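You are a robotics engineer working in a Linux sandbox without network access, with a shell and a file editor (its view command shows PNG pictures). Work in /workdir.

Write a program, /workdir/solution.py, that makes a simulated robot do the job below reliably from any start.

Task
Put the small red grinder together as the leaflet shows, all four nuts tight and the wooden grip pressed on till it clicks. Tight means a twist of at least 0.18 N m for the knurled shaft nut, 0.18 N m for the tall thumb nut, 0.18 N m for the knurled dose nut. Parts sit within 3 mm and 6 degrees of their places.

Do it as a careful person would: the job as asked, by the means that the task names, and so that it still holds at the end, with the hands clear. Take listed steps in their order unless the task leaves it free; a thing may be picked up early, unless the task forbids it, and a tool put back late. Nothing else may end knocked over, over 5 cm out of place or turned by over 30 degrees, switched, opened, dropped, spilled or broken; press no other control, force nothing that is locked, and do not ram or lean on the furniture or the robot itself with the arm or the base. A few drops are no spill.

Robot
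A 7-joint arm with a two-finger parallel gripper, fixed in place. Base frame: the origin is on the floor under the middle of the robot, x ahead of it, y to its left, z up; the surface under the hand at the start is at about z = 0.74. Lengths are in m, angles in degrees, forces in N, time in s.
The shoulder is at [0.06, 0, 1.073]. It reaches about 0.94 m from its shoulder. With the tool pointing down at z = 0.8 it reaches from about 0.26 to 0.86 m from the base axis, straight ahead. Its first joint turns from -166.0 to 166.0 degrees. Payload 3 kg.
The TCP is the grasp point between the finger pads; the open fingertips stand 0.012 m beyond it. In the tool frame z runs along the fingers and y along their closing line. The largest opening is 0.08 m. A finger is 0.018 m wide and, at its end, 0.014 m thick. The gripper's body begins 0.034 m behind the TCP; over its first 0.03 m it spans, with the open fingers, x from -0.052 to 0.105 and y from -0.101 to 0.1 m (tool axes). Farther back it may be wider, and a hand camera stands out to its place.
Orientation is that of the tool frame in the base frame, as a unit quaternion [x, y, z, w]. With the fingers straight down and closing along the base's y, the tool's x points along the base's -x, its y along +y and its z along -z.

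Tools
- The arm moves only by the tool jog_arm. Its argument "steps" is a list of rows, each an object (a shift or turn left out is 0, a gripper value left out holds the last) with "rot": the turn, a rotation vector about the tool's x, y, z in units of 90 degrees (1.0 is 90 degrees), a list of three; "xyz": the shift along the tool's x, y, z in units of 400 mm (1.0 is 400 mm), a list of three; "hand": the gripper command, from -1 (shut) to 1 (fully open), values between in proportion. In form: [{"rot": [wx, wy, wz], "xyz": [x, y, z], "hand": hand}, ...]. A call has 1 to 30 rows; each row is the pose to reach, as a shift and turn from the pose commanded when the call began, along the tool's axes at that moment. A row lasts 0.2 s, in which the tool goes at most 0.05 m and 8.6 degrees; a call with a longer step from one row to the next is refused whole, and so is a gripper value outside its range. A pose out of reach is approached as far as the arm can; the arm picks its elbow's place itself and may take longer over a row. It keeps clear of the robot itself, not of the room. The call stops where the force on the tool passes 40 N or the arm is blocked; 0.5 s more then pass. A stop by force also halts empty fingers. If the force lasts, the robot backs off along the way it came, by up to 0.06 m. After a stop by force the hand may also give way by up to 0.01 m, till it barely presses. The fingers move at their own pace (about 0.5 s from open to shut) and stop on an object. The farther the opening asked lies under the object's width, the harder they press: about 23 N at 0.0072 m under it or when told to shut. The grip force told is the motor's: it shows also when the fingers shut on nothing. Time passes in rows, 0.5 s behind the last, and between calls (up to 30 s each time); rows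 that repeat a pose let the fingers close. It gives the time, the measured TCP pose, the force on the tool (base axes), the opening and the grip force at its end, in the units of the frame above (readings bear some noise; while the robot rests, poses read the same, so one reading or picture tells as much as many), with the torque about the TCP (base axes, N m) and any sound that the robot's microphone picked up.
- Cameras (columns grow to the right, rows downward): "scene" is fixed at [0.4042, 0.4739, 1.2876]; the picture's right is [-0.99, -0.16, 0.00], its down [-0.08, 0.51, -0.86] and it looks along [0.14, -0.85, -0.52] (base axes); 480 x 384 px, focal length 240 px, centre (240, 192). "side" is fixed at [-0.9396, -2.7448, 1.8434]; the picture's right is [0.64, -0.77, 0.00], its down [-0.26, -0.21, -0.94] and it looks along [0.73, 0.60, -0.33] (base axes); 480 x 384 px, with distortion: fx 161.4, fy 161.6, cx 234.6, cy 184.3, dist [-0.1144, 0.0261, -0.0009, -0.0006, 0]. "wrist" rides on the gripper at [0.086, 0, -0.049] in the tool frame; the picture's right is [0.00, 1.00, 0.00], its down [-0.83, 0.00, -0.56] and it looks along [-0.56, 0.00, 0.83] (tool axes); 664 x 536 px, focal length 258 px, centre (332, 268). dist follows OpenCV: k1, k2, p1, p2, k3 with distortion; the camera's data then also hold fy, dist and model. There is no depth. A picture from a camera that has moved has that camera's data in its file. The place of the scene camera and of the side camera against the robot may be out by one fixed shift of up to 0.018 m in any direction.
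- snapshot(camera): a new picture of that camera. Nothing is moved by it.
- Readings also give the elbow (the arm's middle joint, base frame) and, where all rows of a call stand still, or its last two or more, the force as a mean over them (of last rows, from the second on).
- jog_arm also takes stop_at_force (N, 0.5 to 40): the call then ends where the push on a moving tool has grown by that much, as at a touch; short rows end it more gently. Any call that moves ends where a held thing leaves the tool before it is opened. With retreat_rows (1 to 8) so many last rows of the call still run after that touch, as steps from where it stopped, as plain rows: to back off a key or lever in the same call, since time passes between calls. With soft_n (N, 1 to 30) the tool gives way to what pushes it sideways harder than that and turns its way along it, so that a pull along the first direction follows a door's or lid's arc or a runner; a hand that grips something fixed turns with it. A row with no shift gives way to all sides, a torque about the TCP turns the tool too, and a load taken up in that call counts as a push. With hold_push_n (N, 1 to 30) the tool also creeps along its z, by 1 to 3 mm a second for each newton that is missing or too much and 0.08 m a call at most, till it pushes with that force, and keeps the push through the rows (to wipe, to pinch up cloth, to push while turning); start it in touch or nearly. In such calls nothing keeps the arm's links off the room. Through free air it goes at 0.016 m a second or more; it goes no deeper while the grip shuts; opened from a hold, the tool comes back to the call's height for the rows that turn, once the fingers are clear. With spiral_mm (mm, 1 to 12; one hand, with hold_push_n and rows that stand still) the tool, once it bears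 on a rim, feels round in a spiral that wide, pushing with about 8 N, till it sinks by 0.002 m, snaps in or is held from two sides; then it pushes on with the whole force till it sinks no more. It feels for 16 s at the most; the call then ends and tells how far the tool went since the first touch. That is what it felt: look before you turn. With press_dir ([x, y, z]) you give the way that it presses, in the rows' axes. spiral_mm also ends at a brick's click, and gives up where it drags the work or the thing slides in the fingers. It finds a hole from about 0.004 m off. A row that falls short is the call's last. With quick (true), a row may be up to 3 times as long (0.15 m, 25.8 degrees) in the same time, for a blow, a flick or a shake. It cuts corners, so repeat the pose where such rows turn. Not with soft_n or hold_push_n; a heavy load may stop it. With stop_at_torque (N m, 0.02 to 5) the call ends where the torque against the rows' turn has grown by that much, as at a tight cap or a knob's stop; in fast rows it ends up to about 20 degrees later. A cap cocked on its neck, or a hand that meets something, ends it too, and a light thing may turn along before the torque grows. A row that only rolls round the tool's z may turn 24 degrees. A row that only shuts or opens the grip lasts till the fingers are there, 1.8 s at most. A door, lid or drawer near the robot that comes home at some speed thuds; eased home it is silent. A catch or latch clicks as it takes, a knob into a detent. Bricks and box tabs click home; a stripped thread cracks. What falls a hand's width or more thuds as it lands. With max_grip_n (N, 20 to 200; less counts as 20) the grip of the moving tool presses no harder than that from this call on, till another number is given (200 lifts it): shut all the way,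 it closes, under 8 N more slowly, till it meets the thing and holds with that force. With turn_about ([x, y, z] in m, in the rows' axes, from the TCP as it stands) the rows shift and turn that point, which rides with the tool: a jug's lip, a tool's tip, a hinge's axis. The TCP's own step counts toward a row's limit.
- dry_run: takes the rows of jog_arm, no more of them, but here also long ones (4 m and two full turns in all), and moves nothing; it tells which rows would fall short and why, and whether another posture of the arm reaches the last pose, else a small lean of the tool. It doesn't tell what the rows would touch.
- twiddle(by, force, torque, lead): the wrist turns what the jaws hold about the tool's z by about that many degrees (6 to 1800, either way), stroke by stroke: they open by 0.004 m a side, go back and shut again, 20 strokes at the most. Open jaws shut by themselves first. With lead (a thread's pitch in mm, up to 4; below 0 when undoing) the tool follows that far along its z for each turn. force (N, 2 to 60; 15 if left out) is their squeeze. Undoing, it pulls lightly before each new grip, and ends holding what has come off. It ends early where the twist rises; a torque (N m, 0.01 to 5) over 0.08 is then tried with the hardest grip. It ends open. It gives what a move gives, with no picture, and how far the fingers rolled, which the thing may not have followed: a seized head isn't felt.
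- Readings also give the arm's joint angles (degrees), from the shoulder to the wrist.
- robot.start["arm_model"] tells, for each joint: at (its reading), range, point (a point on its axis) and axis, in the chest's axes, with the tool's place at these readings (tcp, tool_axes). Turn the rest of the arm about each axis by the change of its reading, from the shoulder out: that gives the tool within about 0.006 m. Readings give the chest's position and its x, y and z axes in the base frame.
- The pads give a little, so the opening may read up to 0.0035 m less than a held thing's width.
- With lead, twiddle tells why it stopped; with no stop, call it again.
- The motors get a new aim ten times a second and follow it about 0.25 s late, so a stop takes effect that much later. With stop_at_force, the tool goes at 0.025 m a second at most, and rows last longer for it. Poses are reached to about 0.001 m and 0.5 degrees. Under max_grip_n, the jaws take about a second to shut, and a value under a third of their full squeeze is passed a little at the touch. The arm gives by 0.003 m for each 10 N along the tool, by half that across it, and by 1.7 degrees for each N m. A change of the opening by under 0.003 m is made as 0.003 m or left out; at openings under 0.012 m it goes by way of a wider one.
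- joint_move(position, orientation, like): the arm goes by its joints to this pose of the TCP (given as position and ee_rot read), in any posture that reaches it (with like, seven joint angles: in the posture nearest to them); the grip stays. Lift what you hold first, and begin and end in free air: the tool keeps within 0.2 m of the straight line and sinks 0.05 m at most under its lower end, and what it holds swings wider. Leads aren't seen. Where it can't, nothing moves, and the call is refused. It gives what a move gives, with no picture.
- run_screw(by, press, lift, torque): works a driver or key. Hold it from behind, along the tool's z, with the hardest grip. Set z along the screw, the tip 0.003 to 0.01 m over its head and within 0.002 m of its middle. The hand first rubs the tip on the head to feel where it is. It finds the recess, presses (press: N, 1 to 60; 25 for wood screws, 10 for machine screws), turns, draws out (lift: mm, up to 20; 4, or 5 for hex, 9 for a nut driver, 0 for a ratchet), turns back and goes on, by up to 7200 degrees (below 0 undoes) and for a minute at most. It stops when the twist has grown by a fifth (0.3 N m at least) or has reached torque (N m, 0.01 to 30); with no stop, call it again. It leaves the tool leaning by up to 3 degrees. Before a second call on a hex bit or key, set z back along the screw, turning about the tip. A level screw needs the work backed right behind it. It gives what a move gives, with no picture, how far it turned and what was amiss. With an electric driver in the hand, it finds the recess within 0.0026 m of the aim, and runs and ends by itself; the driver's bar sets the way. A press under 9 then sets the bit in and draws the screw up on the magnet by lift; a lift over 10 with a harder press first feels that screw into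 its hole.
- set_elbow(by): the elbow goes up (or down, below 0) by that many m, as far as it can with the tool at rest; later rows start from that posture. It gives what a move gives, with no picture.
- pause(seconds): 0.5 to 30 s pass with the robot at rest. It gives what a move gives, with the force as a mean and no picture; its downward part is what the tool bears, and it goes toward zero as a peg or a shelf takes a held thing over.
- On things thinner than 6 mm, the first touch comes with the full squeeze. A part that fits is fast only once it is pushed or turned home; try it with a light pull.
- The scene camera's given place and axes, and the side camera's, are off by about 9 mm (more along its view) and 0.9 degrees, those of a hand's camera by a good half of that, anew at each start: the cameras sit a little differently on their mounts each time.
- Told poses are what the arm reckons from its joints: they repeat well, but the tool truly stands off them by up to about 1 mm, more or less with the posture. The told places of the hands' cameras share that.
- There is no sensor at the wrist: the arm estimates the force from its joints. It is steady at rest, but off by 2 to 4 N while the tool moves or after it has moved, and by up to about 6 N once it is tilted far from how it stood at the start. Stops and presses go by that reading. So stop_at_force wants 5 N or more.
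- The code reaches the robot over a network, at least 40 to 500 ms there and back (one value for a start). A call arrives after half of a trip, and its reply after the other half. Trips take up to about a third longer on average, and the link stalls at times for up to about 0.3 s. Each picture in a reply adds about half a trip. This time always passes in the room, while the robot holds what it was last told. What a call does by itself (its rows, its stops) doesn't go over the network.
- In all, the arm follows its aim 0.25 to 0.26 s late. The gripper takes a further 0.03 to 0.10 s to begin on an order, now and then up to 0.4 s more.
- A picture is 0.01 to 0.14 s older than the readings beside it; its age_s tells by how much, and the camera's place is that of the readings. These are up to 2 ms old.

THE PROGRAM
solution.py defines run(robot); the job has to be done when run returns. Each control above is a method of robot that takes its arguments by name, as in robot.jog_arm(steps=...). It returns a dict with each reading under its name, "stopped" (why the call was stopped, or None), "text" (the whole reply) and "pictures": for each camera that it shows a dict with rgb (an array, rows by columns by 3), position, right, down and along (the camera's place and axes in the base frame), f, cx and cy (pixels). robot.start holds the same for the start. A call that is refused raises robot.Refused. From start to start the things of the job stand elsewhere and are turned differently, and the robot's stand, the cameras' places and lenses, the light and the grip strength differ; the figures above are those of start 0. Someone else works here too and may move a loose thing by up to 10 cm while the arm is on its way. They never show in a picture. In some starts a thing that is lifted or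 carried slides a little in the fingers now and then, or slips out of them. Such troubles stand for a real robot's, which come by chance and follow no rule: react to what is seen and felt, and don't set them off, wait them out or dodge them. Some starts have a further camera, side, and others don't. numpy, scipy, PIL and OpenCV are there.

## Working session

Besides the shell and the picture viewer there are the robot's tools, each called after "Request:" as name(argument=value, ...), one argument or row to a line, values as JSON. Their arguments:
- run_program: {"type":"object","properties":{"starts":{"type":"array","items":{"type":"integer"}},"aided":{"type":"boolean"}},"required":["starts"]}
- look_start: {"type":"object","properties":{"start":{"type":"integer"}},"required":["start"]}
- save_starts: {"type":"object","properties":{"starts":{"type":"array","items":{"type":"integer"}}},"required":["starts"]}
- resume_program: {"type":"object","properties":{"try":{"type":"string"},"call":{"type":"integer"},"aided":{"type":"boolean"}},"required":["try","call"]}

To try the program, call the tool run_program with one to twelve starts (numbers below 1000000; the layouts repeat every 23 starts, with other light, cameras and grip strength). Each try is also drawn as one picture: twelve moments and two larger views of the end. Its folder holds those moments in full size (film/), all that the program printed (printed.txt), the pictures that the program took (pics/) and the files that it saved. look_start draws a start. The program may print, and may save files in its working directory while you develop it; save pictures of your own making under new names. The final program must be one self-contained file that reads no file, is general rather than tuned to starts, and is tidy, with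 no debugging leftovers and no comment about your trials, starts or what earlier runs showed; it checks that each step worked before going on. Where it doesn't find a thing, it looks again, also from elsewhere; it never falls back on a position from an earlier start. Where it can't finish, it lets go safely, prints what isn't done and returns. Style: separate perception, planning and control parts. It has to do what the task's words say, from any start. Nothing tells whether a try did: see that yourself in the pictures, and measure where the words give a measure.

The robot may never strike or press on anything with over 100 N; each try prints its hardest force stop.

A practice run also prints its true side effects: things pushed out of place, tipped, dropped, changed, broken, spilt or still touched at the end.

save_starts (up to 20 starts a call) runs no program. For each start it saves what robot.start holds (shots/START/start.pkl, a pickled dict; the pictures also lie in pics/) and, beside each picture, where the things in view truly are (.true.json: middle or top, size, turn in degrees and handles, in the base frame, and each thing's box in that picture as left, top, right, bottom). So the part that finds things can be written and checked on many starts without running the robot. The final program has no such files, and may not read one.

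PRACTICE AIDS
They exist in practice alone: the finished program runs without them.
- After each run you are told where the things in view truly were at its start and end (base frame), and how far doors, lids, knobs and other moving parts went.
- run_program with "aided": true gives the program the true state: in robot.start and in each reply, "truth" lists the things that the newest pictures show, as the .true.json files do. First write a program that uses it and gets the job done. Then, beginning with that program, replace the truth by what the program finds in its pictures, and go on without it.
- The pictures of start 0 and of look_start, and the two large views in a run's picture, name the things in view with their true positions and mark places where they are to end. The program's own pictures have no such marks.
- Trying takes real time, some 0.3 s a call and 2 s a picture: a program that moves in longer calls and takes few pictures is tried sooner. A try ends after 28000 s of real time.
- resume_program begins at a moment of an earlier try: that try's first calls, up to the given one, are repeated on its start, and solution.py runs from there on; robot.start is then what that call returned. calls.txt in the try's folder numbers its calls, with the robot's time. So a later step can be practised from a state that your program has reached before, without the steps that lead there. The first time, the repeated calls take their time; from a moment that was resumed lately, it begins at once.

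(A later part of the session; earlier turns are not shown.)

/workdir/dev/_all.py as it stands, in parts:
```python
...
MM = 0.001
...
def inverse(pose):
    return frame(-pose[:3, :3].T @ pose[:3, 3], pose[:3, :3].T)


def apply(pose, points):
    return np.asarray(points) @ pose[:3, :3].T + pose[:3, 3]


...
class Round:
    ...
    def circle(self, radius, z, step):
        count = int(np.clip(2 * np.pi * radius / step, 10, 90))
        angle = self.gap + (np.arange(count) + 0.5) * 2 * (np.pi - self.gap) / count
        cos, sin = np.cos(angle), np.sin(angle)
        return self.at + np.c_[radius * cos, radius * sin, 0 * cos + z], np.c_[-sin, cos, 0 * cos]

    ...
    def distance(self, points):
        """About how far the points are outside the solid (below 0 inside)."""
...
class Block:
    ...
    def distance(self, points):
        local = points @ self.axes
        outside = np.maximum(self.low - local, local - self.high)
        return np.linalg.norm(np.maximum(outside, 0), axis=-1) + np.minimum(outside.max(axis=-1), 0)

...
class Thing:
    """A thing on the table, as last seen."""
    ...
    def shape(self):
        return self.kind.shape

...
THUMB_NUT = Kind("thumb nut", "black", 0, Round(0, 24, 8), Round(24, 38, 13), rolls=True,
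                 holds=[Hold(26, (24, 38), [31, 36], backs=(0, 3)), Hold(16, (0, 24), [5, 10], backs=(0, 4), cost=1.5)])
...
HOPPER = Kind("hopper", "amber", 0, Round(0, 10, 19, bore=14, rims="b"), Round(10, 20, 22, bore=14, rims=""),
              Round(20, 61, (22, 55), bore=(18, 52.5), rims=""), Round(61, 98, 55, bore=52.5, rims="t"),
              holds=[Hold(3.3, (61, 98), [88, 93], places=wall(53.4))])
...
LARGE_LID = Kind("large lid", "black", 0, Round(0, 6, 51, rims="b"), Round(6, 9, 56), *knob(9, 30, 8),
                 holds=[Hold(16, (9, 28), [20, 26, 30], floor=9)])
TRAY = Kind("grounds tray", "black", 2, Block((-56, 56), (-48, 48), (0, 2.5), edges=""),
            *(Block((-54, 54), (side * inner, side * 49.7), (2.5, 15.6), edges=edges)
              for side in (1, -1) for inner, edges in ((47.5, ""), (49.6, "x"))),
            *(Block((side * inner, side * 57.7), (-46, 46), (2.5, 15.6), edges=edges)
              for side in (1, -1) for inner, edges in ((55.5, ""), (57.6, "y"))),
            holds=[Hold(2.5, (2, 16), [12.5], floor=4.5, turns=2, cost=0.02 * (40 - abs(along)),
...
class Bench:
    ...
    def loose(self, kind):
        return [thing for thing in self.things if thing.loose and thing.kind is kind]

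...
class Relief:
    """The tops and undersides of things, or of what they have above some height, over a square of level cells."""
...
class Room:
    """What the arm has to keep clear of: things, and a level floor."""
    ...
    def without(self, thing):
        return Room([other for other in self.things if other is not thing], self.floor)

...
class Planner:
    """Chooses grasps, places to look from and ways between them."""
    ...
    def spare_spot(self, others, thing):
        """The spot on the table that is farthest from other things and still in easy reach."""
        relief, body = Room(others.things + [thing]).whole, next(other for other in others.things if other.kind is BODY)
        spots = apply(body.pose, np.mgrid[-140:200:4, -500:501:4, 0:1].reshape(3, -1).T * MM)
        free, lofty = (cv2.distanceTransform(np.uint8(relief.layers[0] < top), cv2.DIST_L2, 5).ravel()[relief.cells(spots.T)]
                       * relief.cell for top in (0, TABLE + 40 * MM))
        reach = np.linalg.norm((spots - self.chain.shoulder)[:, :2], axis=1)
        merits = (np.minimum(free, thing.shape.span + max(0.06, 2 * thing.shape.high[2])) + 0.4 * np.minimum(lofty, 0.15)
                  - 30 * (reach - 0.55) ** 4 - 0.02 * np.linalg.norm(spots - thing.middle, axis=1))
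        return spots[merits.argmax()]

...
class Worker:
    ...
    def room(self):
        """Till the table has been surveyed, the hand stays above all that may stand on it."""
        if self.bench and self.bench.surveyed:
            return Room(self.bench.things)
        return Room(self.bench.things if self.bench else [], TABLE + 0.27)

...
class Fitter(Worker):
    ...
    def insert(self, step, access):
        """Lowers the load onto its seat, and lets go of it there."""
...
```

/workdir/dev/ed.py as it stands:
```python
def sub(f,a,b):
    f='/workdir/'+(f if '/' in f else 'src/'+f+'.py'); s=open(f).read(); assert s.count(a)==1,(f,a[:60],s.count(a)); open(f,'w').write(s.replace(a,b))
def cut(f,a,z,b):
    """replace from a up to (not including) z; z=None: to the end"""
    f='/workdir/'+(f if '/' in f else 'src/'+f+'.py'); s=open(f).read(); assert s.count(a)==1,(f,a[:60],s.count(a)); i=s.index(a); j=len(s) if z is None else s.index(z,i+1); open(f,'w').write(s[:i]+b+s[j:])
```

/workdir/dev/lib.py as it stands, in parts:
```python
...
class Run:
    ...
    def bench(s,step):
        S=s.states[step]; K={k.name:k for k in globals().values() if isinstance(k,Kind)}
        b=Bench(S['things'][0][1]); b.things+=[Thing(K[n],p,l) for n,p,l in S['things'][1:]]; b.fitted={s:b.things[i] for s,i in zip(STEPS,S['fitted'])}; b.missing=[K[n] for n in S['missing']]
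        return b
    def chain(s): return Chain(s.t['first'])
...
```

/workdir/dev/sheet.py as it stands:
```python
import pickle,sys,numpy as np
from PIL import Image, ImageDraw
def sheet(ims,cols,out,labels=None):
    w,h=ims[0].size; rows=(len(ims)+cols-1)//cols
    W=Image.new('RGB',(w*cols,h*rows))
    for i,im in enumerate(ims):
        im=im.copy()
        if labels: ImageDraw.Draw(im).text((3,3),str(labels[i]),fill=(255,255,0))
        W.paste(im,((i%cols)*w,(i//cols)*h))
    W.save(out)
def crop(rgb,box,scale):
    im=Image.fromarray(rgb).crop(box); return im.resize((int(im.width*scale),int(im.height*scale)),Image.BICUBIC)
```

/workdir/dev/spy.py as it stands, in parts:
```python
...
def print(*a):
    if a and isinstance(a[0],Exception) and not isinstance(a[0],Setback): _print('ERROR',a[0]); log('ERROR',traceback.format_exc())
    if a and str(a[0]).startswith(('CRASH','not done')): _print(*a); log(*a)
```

View /workdir/runs/027_start83/film.png

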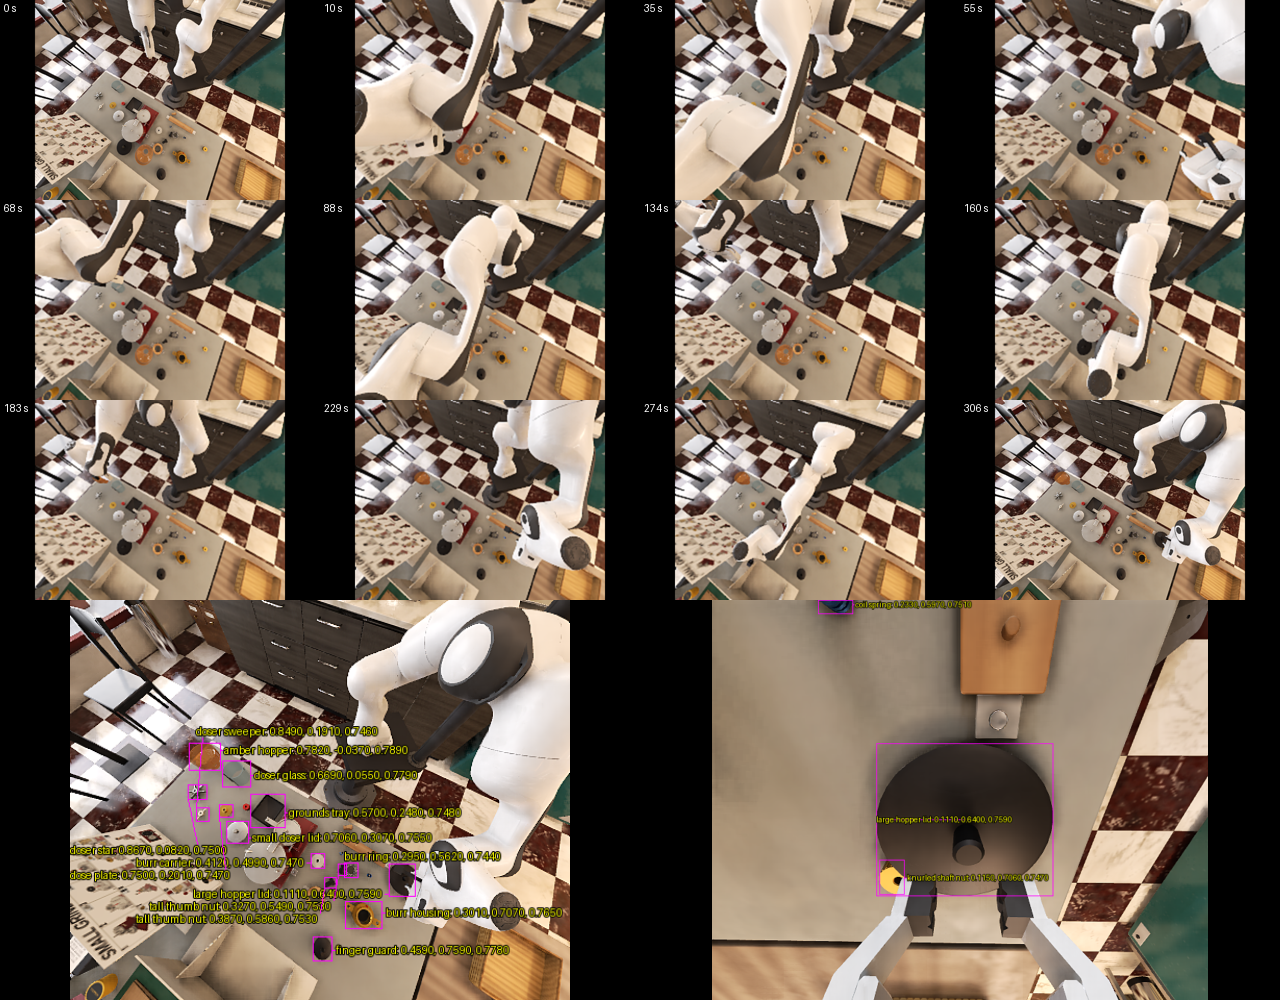

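```bash
cd /workdir && cat dev/lib.py && cat dev/t_map.py && cat dev/t_wall.py dev/t_early.py && cat src/b_kit.py
```

```text
import sys,glob,pickle,time,json,os
sys.path[:0]=['dev']
_src=''.join(open(f).read() for f in sorted(glob.glob('src/*.py')))
if open('dev/_all.py').read()!=_src: open(f'/tmp/_all{os.getpid()}','w').write(_src); os.system(f'cp /tmp/_all{os.getpid()} dev/_t{os.getpid()}; mv dev/_t{os.getpid()} dev/_all.py')
from _all import *
from sheet import *
np.set_printoptions(precision=3,suppress=True,linewidth=160)
def tool_of(r): return frame(r['position'],Rotation.from_quat(r['ee_rot']).as_matrix())
def draw(view,items,scale=2,box=None):
    box=box or (0,0,664,536); im=np.array(crop(view.rgb,box,scale))
    for sh,T,*lab in items:
        _,px,_=visible_outline(view,sh,T)
        for u,v in (px-box[:2]+.5)*scale-.5: cv2.circle(im,(int(round(u)),int(round(v))),1 if scale>1.9 else 0,(0,255,0),-1)
        if lab and len(px): cv2.putText(im,str(lab[0]),tuple(((px.min(0)-box[:2])*scale).astype(int)),0,0.45,(255,255,0),1)
    return Image.fromarray(im)
def load(k,run='007'):
    d=pickle.load(open(f'runs/{run}_start{k}/shots.pkl','rb')); m=Mount(); vs=[]
    for p in d['shots']:
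        v=View(p,tool_of(p['read']),p['read']['opening'],m); v.tag=p['tag']; v.truth=p.get('truth'); v.read=p['read']; vs.append(v)
    m.error=d['error']; return d,vs
class Run:
    def __init__(s,run):
        s.run=run; s.t=pickle.load(open(f'runs/{run}/trace.pkl','rb')); s.states=s.t['states']
        st=s.states[min(k for k in s.states if k!='end')] if len(s.states)>1 else s.states['end']
        s.mount=Mount(); s.mount.samples,s.mount.told,s.mount.error=st['mount']; s.body=st['things'][0][1]
        R=s.t['replies']; s.snaps=[i for i,r in enumerate(R) if r[1]=='snapshot']; s.files=sorted(glob.glob(f'runs/{run}/pics/*_wrist.png'),key=lambda f:int(os.path.basename(f).split('_')[0]))[-len(s.snaps):]
        s.numbers=[R[i][0] for i in s.snaps]
    def view(s,n):
        k=s.numbers.index(n); R=s.t['replies']; i=s.snaps[k]; p=dict(R[i][3]['pictures']['wrist']); p['rgb']=np.array(Image.open(s.files[k]).convert('RGB'))
        rd=R[i-1][3]; v=View(p,tool_of(rd),rd['opening'],s.mount); v.truth=R[i][3].get('truth'); v.read=rd; return v
    def bench(s,step):
        S=s.states[step]; K={k.name:k for k in globals().values() if isinstance(k,Kind)}
        b=Bench(S['things'][0][1]); b.things+=[Thing(K[n],p,l) for n,p,l in S['things'][1:]]; b.fitted={s:b.things[i] for s,i in zip(STEPS,S['fitted'])}; b.missing=[K[n] for n in S['missing']]
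        return b
    def chain(s): return Chain(s.t['first'])
def around(v,p,half=45):
    u=v.project(np.array([p]))[0].astype(int); return (u[0]-half,u[1]-half,u[0]+half,u[1]+half)
from t_comp import *
def topmap(F,body,scale=1):
    B=inverse(body); R=Relief([Thing(t.kind,B@t.pose) for t in F],np.zeros(3),0.62,MM*1.0/scale if scale>1 else 1.5*MM)
    h=R.layers[0]; im=cv2.applyColorMap(np.uint8(np.sqrt(np.clip(h,0,.27)/.27)*255),cv2.COLORMAP_TURBO)[...,::-1].copy(); im[h<-1]=(230,230,230)
    n=lambda v:int((v+.62)/R.cell)
    r=apply(B,np.zeros(3)); 
    for rad in (.35,.86): cv2.circle(im,(n(r[1]),n(r[0])),int(rad/R.cell),(120,120,120),1)
    return Image.fromarray(im[n(-.26):n(.3)])
if __name__=='__main__':
    ks=list(map(int,sys.argv[1:])); ims=[topmap(found(k),pickle.load(open(f'runs/007_start{k}/shots.pkl','rb'))['body']) for k in ks]
    sheet(ims,2,'v/a.png',ks)
from lib import *
for run in sys.argv[1:]:
    R=Run(run); b=R.bench(0); P=Planner(R.chain()); room=Room(b.things); t0=time.time()
    print(run,[(th.kind.name,(apply(inverse(R.body),th.middle)*1000).round()) for i,step in enumerate(STEPS) for th in b.loose(step.kind) if P.walled_in(room,th,STEPS[:i],R.body)],f'{time.time()-t0:.0f}s',flush=True)
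from lib import *
for run in sys.argv[1:]:
    R=Run(run); b=R.bench(0); P=Planner(R.chain()); room=Room(b.things); fixed=[t for t in b.things if not t.loose]
    for i,step in enumerate(STEPS):
        for th in b.loose(step.kind):
            later=P.effort(fixed+[Thing(s.kind,R.body@s.seat) for s in STEPS[:i]],th)
            if later>3.5:
                t0=time.time(); w=P.walled_in(room,th,STEPS[:i],R.body); g=fitting_grasps(th.kind); how='aside'; mv=P.aside(room,th,g)
                if not mv: how='free'; mv=P.freeing(room,th,g)
                if not mv: how='clear'; mv=P.clearing(room,th)
                s=''
                if mv:
                    a=mv.pick; T=a.thing.pose@a.grasp; balls=P.chain.links(a.joints[None])[0]
                    s=f'{how} {a.thing.kind.name} c{a.cost:.1f} lean{180-tilt(T)/DEG:.1f} grasp{a.grasp[:3,3]*1000} q{np.degrees(a.joints).round()} ball{BODY.shape.distance(apply(inverse(R.body),balls)).min()*1000:.1f}'
                print(run,th.kind.name,(apply(inverse(R.body),th.middle)*1000).round(),f'later {later:.1f} now {P.effort(fixed,th):.1f}',w,s,f'{time.time()-t0:.0f}s',flush=True)


# The grinder's frame has its origin on the table under the burr shaft, x toward the doser and y
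# toward the lever. A part's frame has its origin in the middle of its foot, z up as it is fitted.

TABLE = 0.74
PITCH = 1.25 * MM
PAD_MIDDLE = 3.4 * MM
TOP_LOW, TOP_HIGH = np.array([-260, -605]) * MM, np.array([284, 605]) * MM

# Colours against the table's: the middle and the width of log green, log red/green and log blue/green.
TINTS = {
    "black": ((-1.5, 0.04, 0.02), (0.7, 0.15, 0.15)), "steel": ((0, 0, 0.01), (1.6, 0.11, 0.13)),
    "brass": ((-0.3, 0.24, -0.78), (1.2, 0.18, 0.32)), "blue": ((-0.6, -0.35, 0.4), (1.2, 0.3, 0.3)),
    "red": ((-0.8, 1.05, -0.03), (1.2, 0.55, 0.25)), "wood": ((-0.1, 0.25, -0.34), (0.9, 0.14, 0.17)),
    "amber": ((-0.28, 0.34, -0.46), (0.8, 0.16, 0.2)), "pale blue": ((-0.1, -0.14, 0.07), (0.7, 0.09, 0.11))}
ANY_TEXTURE, PLAIN, TOOTHED = ((0, 1), (1, 1)), ((0.5, 0.75), (1.15, 0.5)), ((0.45, 0.65), (0.4, 1.4))


def lugs(inner, outer):
    """The two brackets by which a fixture is screwed to the table."""
    return [solid for side in (1, -1) for solid in (
        Block((-11.5, 11.5), (side * inner, side * outer), (0, 2.6)),
        Round(2.6, 6, 4, at=(0, side * (outer - 10)), rims="b"))]


def knob(foot, top, radius):
    return Round(foot, top - 3, radius, rims="b"), Round(top - 3, top, (radius, radius - 1.5), rims="t")


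def finger_blocks(inner, outer):
    """The room that the fingers sweep between two openings."""
    return [Block((-width, width), (side * (inner / 2 / MM + near), side * (outer / 2 / MM + far)), span)
            for side in (1, -1) for width, near, far, span in
            ((9, 0, 14, (-6, 12)), (10.5, 7, 21, (-19, -4)), (11, 13, 27, (-34, -16)))]


HAND = Shape(Block((-22, 22), (-102, 102), (-34, -60)), Block((-31, 31), (-103, 103), (-55, -105)),
             Block((-52, -22), (-19, 19), (-34, -80)),
             Block((24, 52), (-24, 24), (-121, -95), pitch=-34.5), Block((31, 92), (-24, 24), (-66, -100)),
             Round(-170, -105, 46), Block((-30, 30), (-92, 0), (-105, -152)))


class Hold:
    """A stretch of a thing that the fingers can pinch, in mm.

    The pads' middle goes to one of the heights, the lowest by choice, and the fingers stay above the floor.
    It may stop short of the axis by one of the backs. Places lie off the axis, on a wall; turns is the
    number of ways round the axis that are tried.
    """

    def __init__(self, width, span, heights, floor=-99, backs=(0,), places=((0, 0),), turns=36, cost=0.0):
        self.width = width * MM
        self.span = np.array(span) * MM
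        self.heights = np.array(heights) * MM
        self.floor = floor * MM
        self.backs = np.array(backs) * MM
        self.places = np.array(places) * MM
        self.turns = turns
        self.cost = cost


def wall(radius):
    return (0, radius), (0, -radius)


class Kind:
    """A kind of thing on the table.

    It has a drawing, a colour, and looks the same so many times in a turn (folds; 0 if it is round). textures weigh
    a match by how busy its top or its underside looks. A thing that rolls may lie or stand on its head from the start.
    The spare holds serve only to turn it over when it has fallen.
    """

    def __init__(self, name, tint, folds, *solids, holds=(), spare_holds=(), rolls=False, reversible=False,
                 textures=(ANY_TEXTURE, ANY_TEXTURE)):
        self.name = name
        self.tint = tint
        self.folds = folds
        self.shape = Shape(*solids)
        self.holds = holds
        self.spare_holds = spare_holds
        self.rolls = rolls
        self.reversible = reversible
        self.textures = textures

    def centre(self):
        """Its centre of mass."""
        cells = np.mgrid[tuple(map(slice, self.shape.low, self.shape.high, [41j] * 3))].reshape(3, -1).T
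        return cells[self.shape.distance(cells) < 0].mean(axis=0)

    def grounded(self, rotation):
        """The pose, so turned, in which it touches a level top at height 0 with its middle over the origin."""
        middle = rotation @ (self.shape.middle * Z)
        return frame((-middle[0], -middle[1], -(self.shape.skin(2 * MM) @ rotation[2]).min()), rotation)

    def resting(self, degrees):
        return self.grounded(turn(Y * degrees * DEG))

    def tips_to(self, rotations):
        """For a full circle of rotations, the tilt at which it comes to rest when it is let go at each."""
        heights = -((self.shape.skin(2 * MM) - self.centre) @ rotations[:, 2].T).min(axis=0)
        here = every = np.arange(len(rotations))
        for _ in every:
            around = (here[:, None] + [0, -1, 1]) % len(every)
            here = around[every, heights[around].argmin(axis=1)]
        return tilt(rotations[here])

    def settled(self, pose):
        """The pose in which it comes to rest on the table when it is let go at the given one."""
        spot = np.r_[apply(pose, self.shape.middle)[:2], TABLE]
        if pose[2, 2] > 0.9:
            return frame(spot, turn(Z * heading(pose[:3, 0]))) @ self.resting(0)
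        return frame(spot, turn(Z * heading(pose[:3, 2]))) @ self.resting(90)


class Thing:
    """A thing on the table, as last seen."""

    def __init__(self, kind, pose, loose=False):
        self.kind = kind
        self.loose = loose
        self.move(pose)

    def move(self, pose):
        self.pose = pose
        corners = apply(pose, np.vstack([solid.hull() for solid in self.shape.solids]))
        self.low, self.high = corners.min(axis=0), corners.max(axis=0)

    @property
    def shape(self):
        return self.kind.shape

    @property
    def middle(self):
        return apply(self.pose, self.shape.middle)

    @property
    def lying(self):
        return abs(self.pose[2, 2]) < 0.7

    def versions(self):
        """A copy of the thing, and if its ends are alike, one taken the other way up."""
        flipped = self.pose @ frame(self.shape.high[2] * Z, turn(X * np.pi))
        return [Thing(self.kind, pose) for pose in [self.pose] + [flipped] * self.kind.reversible]

    def points(self):
        return apply(self.pose, self.shape.skin(self.shape.span / 2))


BODY = Kind(
    "grinder body", "red", 1,
    Block((-73, 198), (-73.7, 73.7), (0, 16)),
    Round(16, 133, 66, rims="b"), Round(133, 145, 66.8),
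    Round(145, 160, 4.7, rims="b"), Round(160, 174, 3.9, rims="t"),
    *(Round(145, 189, 3.8, at=(0, side * 54)) for side in (1, -1)),
    Block((62.2, 70.2), (-14.3, 14.3), (100, 176.4)), Block((31.5, 62.2), (-10.7, 10.7), (145, 162.5)),
    Round(86, 100, 48, at=(112, 0), rims="b"), Round(100, 108, 48, bore=45.3, at=(112, 0), rims="t"),
    Round(100, 157, 4, at=(112, 0)),
    Block((103.4, 120.6), (40, 100), (85, 90)), Round(90, 102, 2.8, at=(112, 90)),
    *(Block((72, 184), (side * 51.2, side * 60.2), (16, 24), edges="x") for side in (1, -1)),
    *(Block((184, 196), (side * 52, side * 60.2), (16, 24), edges="") for side in (1, -1)),
    Block((72, 79), (-60, 60), (16, 24), edges=""),
    *(Block((58, 135), (side * 29, side * 35), (47, 53), edges="") for side in (1, -1)),
    *lugs(74, 97))
EASEL = Kind("easel", "steel", 1,
             Block((-190, 0), (-209, 209), (0, 3)), Block((-3, 0), (-209, 209), (0, 305), pitch=-30),
             *(Block((-174, -171), (side * 122, side * 127), (-55, 163), pitch=17, edges="") for side in (1, -1)))
NEXT_TABLE = Kind("things on the next table", "wood", 1, Block((-300, 300), (-790, -680), (0, 100)))
RACK = Kind("rack", "wood", 2, Block((-19.5, 19.5), (-105, 105), (0, 10.3)), *lugs(105, 127),
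            *(Round(10.3, 20, 3, at=(0, 55 * place), rims="") for place in (-1.5, -0.5, 0.5, 1.5)))
STAND = Kind("ring stand", "wood", 2, Round(0, 16, 36, bore=22), *lugs(35, 56))
CARRIER = Kind("burr carrier", "steel", 3, Round(0, 8, 25.5), Round(8, 15, 12, bore=4.8),
               *(Block((25, 28.5), (-2, 2), (7, 8), yaw=120 * lug) for lug in range(3)),
               holds=[Hold(24, (8, 15), [17], floor=8), Hold(51, (0, 8), [9], floor=0, cost=0.5)],
               textures=(PLAIN, PLAIN))
RING = Kind("burr ring", "steel", 0, Round(0, 9, 25, bore=12.8),
            holds=[Hold(50, (0, 9), [9, 12.5, 14], floor=0)], textures=(TOOTHED, PLAIN))
SHAFT_NUT = Kind("shaft nut", "brass", 0, Round(0, 14, 15, bore=4.1), reversible=True,
                 holds=[Hold(30, (0, 14), [10, 16], floor=0)])
SPRING = Kind("spring", "blue", 0, Round(1.2, 20.8, 6.5, bore=4.8), Block((5, 6), (-0.5, 0.5), (0, 22), edges=""),
              rolls=True, reversible=True, holds=[Hold(14, (0, 22), [12, 17, 22], backs=(0, 4, 6, 8))])
HOUSING = Kind("burr housing", "brass", 1, Round(0, 34, 35.9), Round(34, 50, 27, bore=22.7),
               *(Block((-10, 10), (side * 34, side * 64), (21.5, 25.8)) for side in (1, -1)),
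               *(Round(25.8, 25.85, 4.4, at=(0, side * 54), rims="t") for side in (1, -1)),
               holds=[Hold(54, (34, 50), [44, 50], floor=34)], spare_holds=[Hold(72, (0, 20), [5], turns=12, cost=1)])
THUMB_NUT = Kind("thumb nut", "black", 0, Round(0, 24, 8), Round(24, 38, 13), rolls=True,
                 holds=[Hold(26, (24, 38), [31, 36], backs=(0, 3)), Hold(16, (0, 24), [5, 10], backs=(0, 4), cost=1.5)])
STAR = Kind("doser star", "steel", 6, Round(0, 20, 11, bore=4.4),
            *(Block((10, 37), (-1.5, 1.5), (0, 12), yaw=30 + 60 * vane) for vane in range(6)),
            holds=[Hold(22, (12, 20), [21.5], floor=12)],
            spare_holds=[Hold(3, (0, 12), [2], places=((30, 0), (34, 0), (-30, 0), (-34, 0)), turns=12)])
PLATE = Kind("dose plate", "brass", 0, Round(0, 3, 29), Round(3, 14, 11, bore=4.4),
             holds=[Hold(22, (3, 14), [13, 17], floor=3)], spare_holds=[Hold(58, (0, 3), [5])])
SWEEPER = Kind("sweeper", "steel", 2, Round(0, 12, 11, bore=4.4),
               *(Block((-2, 2), (side * 10, side * 34), (0, 7)) for side in (1, -1)),
               holds=[Hold(22, (0, 12), [10, 15], floor=0)], spare_holds=[Hold(68, (0, 7), [7], turns=4, cost=1)])
DOSE_NUT = Kind("dose nut", "red", 0, Round(0, 18, 14, bore=4.1), reversible=True,
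                holds=[Hold(28, (0, 18), [12, 19], floor=0)])
GLASS = Kind("doser glass", "pale blue", 1, Round(0, 78, 43, bore=40, gap=28),
             *(Block((40, 43), (-1, 1), (0, 78), yaw=side * 28) for side in (1, -1)),
             reversible=True, holds=[Hold(4, (0, 78), [68, 73], places=wall(41))])
GRIP = Kind("wooden grip", "wood", 0, Round(0, 13, 9.1, rims="b"), Round(13, 27.5, (9.1, 12.2), rims=""),
            Round(27.5, 33.7, (12.2, 11), rims="t"), Round(33.7, 36, (11, 4), rims=""), rolls=True,
            holds=[Hold(24, (22, 33), [27, 31], backs=(0, 3)), Hold(18, (0, 14), [1, 5], backs=(0, 4), cost=1.5)])
SMALL_LID = Kind("small lid", "steel", 0, Round(0, 6, 39, rims="b"), Round(6, 9, 44), *knob(9, 30, 8),
                 holds=[Hold(16, (9, 28), [20, 26, 30], floor=9)])
HOPPER = Kind("hopper", "amber", 0, Round(0, 10, 19, bore=14, rims="b"), Round(10, 20, 22, bore=14, rims=""),
              Round(20, 61, (22, 55), bore=(18, 52.5), rims=""), Round(61, 98, 55, bore=52.5, rims="t"),
              holds=[Hold(3.3, (61, 98), [88, 93], places=wall(53.4))])
GUARD = Kind("finger guard", "black", 0, Round(0, 37, 20, rims=""), Round(37, 40, 30), *knob(40, 75, 7),
             holds=[Hold(14, (40, 73), [64, 71], floor=40)], spare_holds=[Hold(60, (37, 40), [42], cost=1)])
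LARGE_LID = Kind("large lid", "black", 0, Round(0, 6, 51, rims="b"), Round(6, 9, 56), *knob(9, 30, 8),
                 holds=[Hold(16, (9, 28), [20, 26, 30], floor=9)])
TRAY = Kind("grounds tray", "black", 2, Block((-56, 56), (-48, 48), (0, 2.5), edges=""),
            *(Block((-54, 54), (side * inner, side * 49.7), (2.5, 15.6), edges=edges)
              for side in (1, -1) for inner, edges in ((47.5, ""), (49.6, "x"))),
            *(Block((side * inner, side * 57.7), (-46, 46), (2.5, 15.6), edges=edges)
              for side in (1, -1) for inner, edges in ((55.5, ""), (57.6, "y"))),
            holds=[Hold(2.5, (2, 16), [12.5], floor=4.5, turns=2, cost=0.02 * (40 - abs(along)),
                        places=((along, 48.7), (along, -48.7))) for along in (-40, -25, 0, 25, 40)])


# All that is to be found besides the body and the easels, the easiest first.
INVENTORY = (TRAY, LARGE_LID, HOPPER, GLASS, SMALL_LID, HOUSING, RACK, STAND, GUARD, PLATE, CARRIER, RING, STAR,
             SWEEPER, SHAFT_NUT, DOSE_NUT, THUMB_NUT, THUMB_NUT, GRIP, SPRING, SPRING)


class Step:
    """One part of the leaflet, in mm in the grinder's frame.

    The part meets its shaft or socket `entry` above its seat. It comes straight down or by one of the ways (corners,
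    counted from the end), and is left `proud` or `short` of its seat; finish names what takes it the rest of the way.
    It may be let go one of the drops too high. A keyed part has to face the right way; the others spin freely.
    """

    def __init__(self, kind, seat, entry, proud=0, short=0, finish=None, yaw=0, keyed=False, drops=(0, 4, 8), ways=((),)):
        self.kind = kind
        self.seat = frame(np.array(seat) * MM, turn(Z * yaw * DEG))
        self.entry = entry * MM
        self.offset = np.array([short, 0, proud]) * MM
        self.finish = finish
        self.keyed = keyed
        self.drops = np.array(drops) * MM
        self.ways = [np.array(way) * MM for way in ways]

    def landing(self, body):
        return body @ shifted(self.seat, self.offset)

    def takes(self, pose, wanted, finished, aligned):
        """Whether a pose is near enough to the wanted one. Till it is finished, a part may stand off more."""
        off, shape = inverse(wanted) @ pose, self.kind.shape
        shift = (apply(off, shape.middle) - shape.middle) / (np.array([4, 4, 2.8]) * MM + 0.4 * self.offset * (not finished))
        if self.finish == "push":  # rails guide it and the push feels its end, so it is mainly amiss if it rides high
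            shift *= [0.5, 0.7, 1 if shift[2] > 0 else 0.5]
        swing, most = turn_vector(off), (5 if finished else 9) * DEG
        return (np.linalg.norm(shift) < 1 and np.hypot(*swing[:2]) < min(most, 3 * MM / shape.high[1])
                and abs(swing[2]) * bool(self.kind.folds) * aligned < most)


STEPS = (
    Step(CARRIER, (0, 0, 145), 29),
    Step(RING, (0, 0, 153), 21),
    Step(SHAFT_NUT, (0, 0, 162), 12, proud=7, finish="screw", drops=(0,)),
    *(Step(SPRING, (0, side * 54, 145), 44, drops=(0, 6, 12, 18)) for side in (1, -1)),
    Step(HOUSING, (0, 0, 147), 27, keyed=True),
    *(Step(THUMB_NUT, (0, side * 54, 173), 16, proud=7, finish="screw", drops=(0,)) for side in (1, -1)),
    Step(STAR, (112, 0, 100), 57),
    Step(PLATE, (112, 0, 120), 37),
    Step(SWEEPER, (112, 0, 134), 23),
    Step(DOSE_NUT, (112, 0, 146), 11, proud=7, finish="screw", drops=(0,)),
    Step(GLASS, (112, 0, 100), 77, yaw=180, keyed=True),
    Step(GRIP, (112, 90, 90), 12, proud=4, finish="press", drops=(0,)),
    Step(SMALL_LID, (112, 0, 172), 6),
    Step(HOPPER, (0, 0, 184), 13),
    Step(GUARD, (0, 0, 198), 85, drops=(0, 4, 8, 14)),
    Step(LARGE_LID, (0, 0, 276), 6),
    Step(TRAY, (137, 0, 16), 17, short=39, finish="push", keyed=True, drops=(0,),
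         ways=[((0, 0, 1.5), (28, side * 3.5, 1.5), (28, -side * 2.5, 1.5), (28, -side * 2.5, 17), (28, side * 104, 17))
               for side in (1, -1)]))


# The parts with lugs, vanes or blades that turn freely on their shafts.
SPINNERS = (CARRIER, STAR, SWEEPER)
# The parts that stay in sight and that later work might disturb.
OUTERMOST = (GRIP, SMALL_LID, LARGE_LID)
```

```bash
cd /workdir && cat > dev/t_spot.py <<'E'
from lib import *
def topmap(F,body,marks=()):
    B=inverse(body); R=Relief([Thing(t.kind,B@t.pose) for t in F],np.zeros(3),0.62,1.5*MM)
    h=R.layers[0]; im=cv2.applyColorMap(np.uint8(np.sqrt(np.clip(h,0,.27)/.27)*255),cv2.COLORMAP_TURBO)[...,::-1].copy(); im[h<-1]=(230,230,230)
    n=lambda v:int((v+.62)/R.cell)
    r=apply(B,np.array([0.06,0,0])); 
    for rad in (.3,.55,.8): cv2.circle(im,(n(r[1]),n(r[0])),int(rad/R.cell),(120,120,120),1)
    cv2.rectangle(im,(n(-.605),n(-.26)),(n(.605),n(.284)),(0,0,0),1)
    for p,rad in marks:
        q=apply(B,p); cv2.circle(im,(n(q[1]),n(q[0])),int(rad/R.cell),(255,0,255),1)
    return Image.fromarray(im[n(-.26):n(.3)])
if __name__=='__main__':
    ims=[]
    for run in sys.argv[1:]:
        R=Run(run); b=R.bench(0); P=Planner(R.chain()); room=Room(b.things); marks=[]; s=''
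        for k in (LARGE_LID,HOPPER,TRAY,THUMB_NUT):
            if not b.loose(k): continue
            th=b.loose(k)[0]; o=room.without(th); spot=P.spare_spot(o,th); marks.append((spot,k.shape.span))
            d=min(t.shape.distance(apply(inverse(t.pose),spot[None]+np.array([[0,0,z] for z in (0.002,.01,.03,.07)]))).min() for t in o.things)
            s+=f' {k.name}: gap {(d-np.hypot(*k.shape.high[:2]) if k is TRAY else d-k.shape.high[0])*1000:.0f} r{np.linalg.norm((spot-P.chain.shoulder)[:2]):.2f}'
        print(run,s,flush=True); ims.append(topmap(b.things,R.body,marks))
    sheet(ims[:6],2,'v/a.png',sys.argv[1:7])
E
ls runs | tr '\n' ' '; python3 dev/t_spot.py 025_start14 027_start83 025_start12 025_start13 025_start15 025_start16 025_start17 025_start18 025_start19 025_start2? 022_start11[5689] 2>&1 | tail -30
```

```text
002_start1 003_start0 004_start0 005_start0 006_start0 007_start0 007_start1 007_start10 007_start11 007_start2 007_start3 007_start4 007_start5 007_start6 007_start7 007_start8 007_start9 008_start11 009_start11 010_start11 011_start11 012_start11 013_start11 014_start0 014_start1 014_start2 014_start3 014_start4 014_start5 014_start6 014_start7 015_start23 015_start25 015_start27 015_start28 015_start29 015_start30 015_start31 015_start32 015_start33 015_start34 016_start46 016_start47 016_start48 016_start49 016_start50 016_start51 016_start52 016_start53 016_start54 016_start55 016_start56 016_start57 017_start69 017_start70 017_start71 017_start72 017_start73 017_start74 018_start100 018_start101 018_start102 018_start103 018_start92 018_start93 018_start94 018_start95 018_start96 018_start97 018_start98 018_start99 019_start101 020_start98 021_start97 022_start115 022_start116 022_start117 022_start118 022_start119 022_start120 022_start121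 022_start122 022_start123 022_start124 022_start125 022_start126 023_start124 024_start124 025_start12 025_start13 025_start14 025_start15 025_start16 025_start17 025_start18 025_start19 025_start20 025_start21 025_start22 026_start144 026_start37 026_start60 027_start106 027_start129 027_start167 027_start75 027_start83 025_start14  large lid: gap 49 r0.73 hopper: gap -2 r0.64 grounds tray: gap 29 r0.73 thumb nut: gap 40 r0.64
027_start83  large lid: gap -22 r0.59 hopper: gap -21 r0.59 grounds tray: gap -42 r0.59 thumb nut: gap 21 r0.59
025_start12  large lid: gap 53 r0.60 hopper: gap 54 r0.60 grounds tray: gap 33 r0.60 thumb nut: gap 94 r0.57
025_start13  large lid: gap 23 r0.59 hopper: gap 24 r0.59 grounds tray: gap 2 r0.59 thumb nut: gap 66 r0.59
025_start15  large lid: gap 47 r0.70 hopper: gap 48 r0.70 grounds tray: gap 27 r0.70 thumb nut: gap 90 r0.70
025_start16  large lid: gap 29 r0.70 hopper: gap 30 r0.70 grounds tray: gap 9 r0.70 thumb nut: gap 72 r0.70
025_start17  large lid: gap 3 r0.62 hopper: gap 34 r0.56 grounds tray: gap -17 r0.62 thumb nut: gap 76 r0.56
025_start18  large lid: gap 51 r0.63 hopper: gap 50 r0.63 grounds tray: gap 29 r0.63 thumb nut: gap 90 r0.63
025_start19  large lid: gap 29 r0.58 hopper: gap 29 r0.59 grounds tray: gap 9 r0.58 thumb nut: gap 76 r0.59
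Traceback (most recent call last):
  File "/workdir/dev/t_spot.py", line 15, in <module>
    R=Run(run); b=R.bench(0); P=Planner(R.chain()); room=Room(b.things); marks=[]; s=''
  File "/workdir/dev/lib.py", line 23, in __init__
    s.run=run; s.t=pickle.load(open(f'runs/{run}/trace.pkl','rb')); s.states=s.t['states']
                               ~~~~^^^^^^^^^^^^^^^^^^^^^^^^^^^^^^
FileNotFoundError: [Errno 2] No such file or directory: 'runs/025_start2?/trace.pkl'
```

```bash
cd /workdir && python3 - <<'E'
import sys; sys.path.insert(0,'dev')
from ed import *
sub('f_plan','''np.mgrid[-140:200:4, -500:501:4, 0:1]''','''np.mgrid[-140:200:4, -520:521:4, 0:1]''')
sub('f_plan','''        merits = (np.minimum(free, thing.shape.span + max(0.06, 2 * thing.shape.high[2])) + 0.4 * np.minimum(lofty, 0.15)
                  - 30 * (reach - 0.55) ** 4 - 0.02 * np.linalg.norm(spots - thing.middle, axis=1))''','''        spare = free - thing.shape.span
        merits = (np.minimum(spare, max(0.06, 2 * thing.shape.high[2])) + 20 * np.minimum(spare, 12 * MM)
                  + 0.4 * np.minimum(lofty, 0.15) - 30 * (reach - 0.55) ** 4 - 0.02 * np.linalg.norm(spots - thing.middle, axis=1))''')
E
grep -n "span" src/a_geometry.py; python3 dev/t_spot.py 025_start14 027_start83 027_start129 025_start13 025_start17 022_start118 025_start20 025_start21 025_start22 022_start115 022_start116 022_start119 022_start120 022_start121 022_start122 022_start123 022_start124 022_start125 022_start126 2>&1 | tail -30
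```

```text
180:    """A box given in mm by its x, y and z spans, then turned by pitch degrees about y and yaw about z."""
238:        self.span = float(np.linalg.norm(self.high - self.low)) / 2
025_start14  large lid: gap 57 r0.74 hopper: gap 58 r0.74 grounds tray: gap 37 r0.74 thumb nut: gap 40 r0.64
027_start83  large lid: gap 35 r0.80 hopper: gap 48 r0.87 grounds tray: gap 14 r0.80 thumb nut: gap 28 r0.55
027_start129  large lid: gap 35 r0.81 hopper: gap 49 r0.87 grounds tray: gap 15 r0.80 thumb nut: gap 29 r0.55
025_start13  large lid: gap 37 r0.60 hopper: gap 38 r0.60 grounds tray: gap 17 r0.60 thumb nut: gap 80 r0.60
025_start17  large lid: gap 34 r0.56 hopper: gap 47 r0.82 grounds tray: gap 13 r0.56 thumb nut: gap 74 r0.48
022_start118  large lid: gap 33 r0.70 hopper: gap 32 r0.70 grounds tray: gap 11 r0.70 thumb nut: gap 34 r0.52
025_start20  large lid: gap 33 r0.71 hopper: gap 51 r0.84 grounds tray: gap 13 r0.71 thumb nut: gap 63 r0.66
025_start21  large lid: gap 47 r0.63 hopper: gap 48 r0.63 grounds tray: gap 27 r0.63 thumb nut: gap 90 r0.63
025_start22  large lid: gap 35 r0.47 hopper: gap 65 r0.75 grounds tray: gap 15 r0.47 thumb nut: gap 78 r0.47
022_start115  large lid: gap 70 r0.64 hopper: gap 71 r0.64 grounds tray: gap 50 r0.64 thumb nut: gap 95 r0.62
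022_start116  large lid: gap 38 r0.76 hopper: gap 50 r0.77 grounds tray: gap 18 r0.76 thumb nut: gap 68 r0.59
022_start119  large lid: gap 47 r0.73 hopper: gap 51 r0.74 grounds tray: gap 27 r0.73 thumb nut: gap 63 r0.50
022_start120  large lid: gap 36 r0.75 hopper: gap 50 r0.83 grounds tray: gap 15 r0.71 thumb nut: gap 70 r0.64
022_start121  large lid: gap 84 r0.68 hopper: gap 97 r0.68 grounds tray: gap 60 r0.67 thumb nut: gap 92 r0.65
022_start122  large lid: gap 36 r0.74 hopper: gap 50 r0.83 grounds tray: gap 12 r0.74 thumb nut: gap 64 r0.50
022_start123  large lid: gap 36 r0.76 hopper: gap 49 r0.80 grounds tray: gap 16 r0.76 thumb nut: gap 67 r0.55
022_start124  large lid: gap 33 r0.52 hopper: gap 32 r0.52 grounds tray: gap 11 r0.52 thumb nut: gap 69 r0.52
022_start125  large lid: gap 39 r0.69 hopper: gap 64 r0.76 grounds tray: gap 19 r0.69 thumb nut: gap 82 r0.69
022_start126  large lid: gap 33 r0.69 hopper: gap 34 r0.69 grounds tray: gap 13 r0.69 thumb nut: gap 67 r0.58
```

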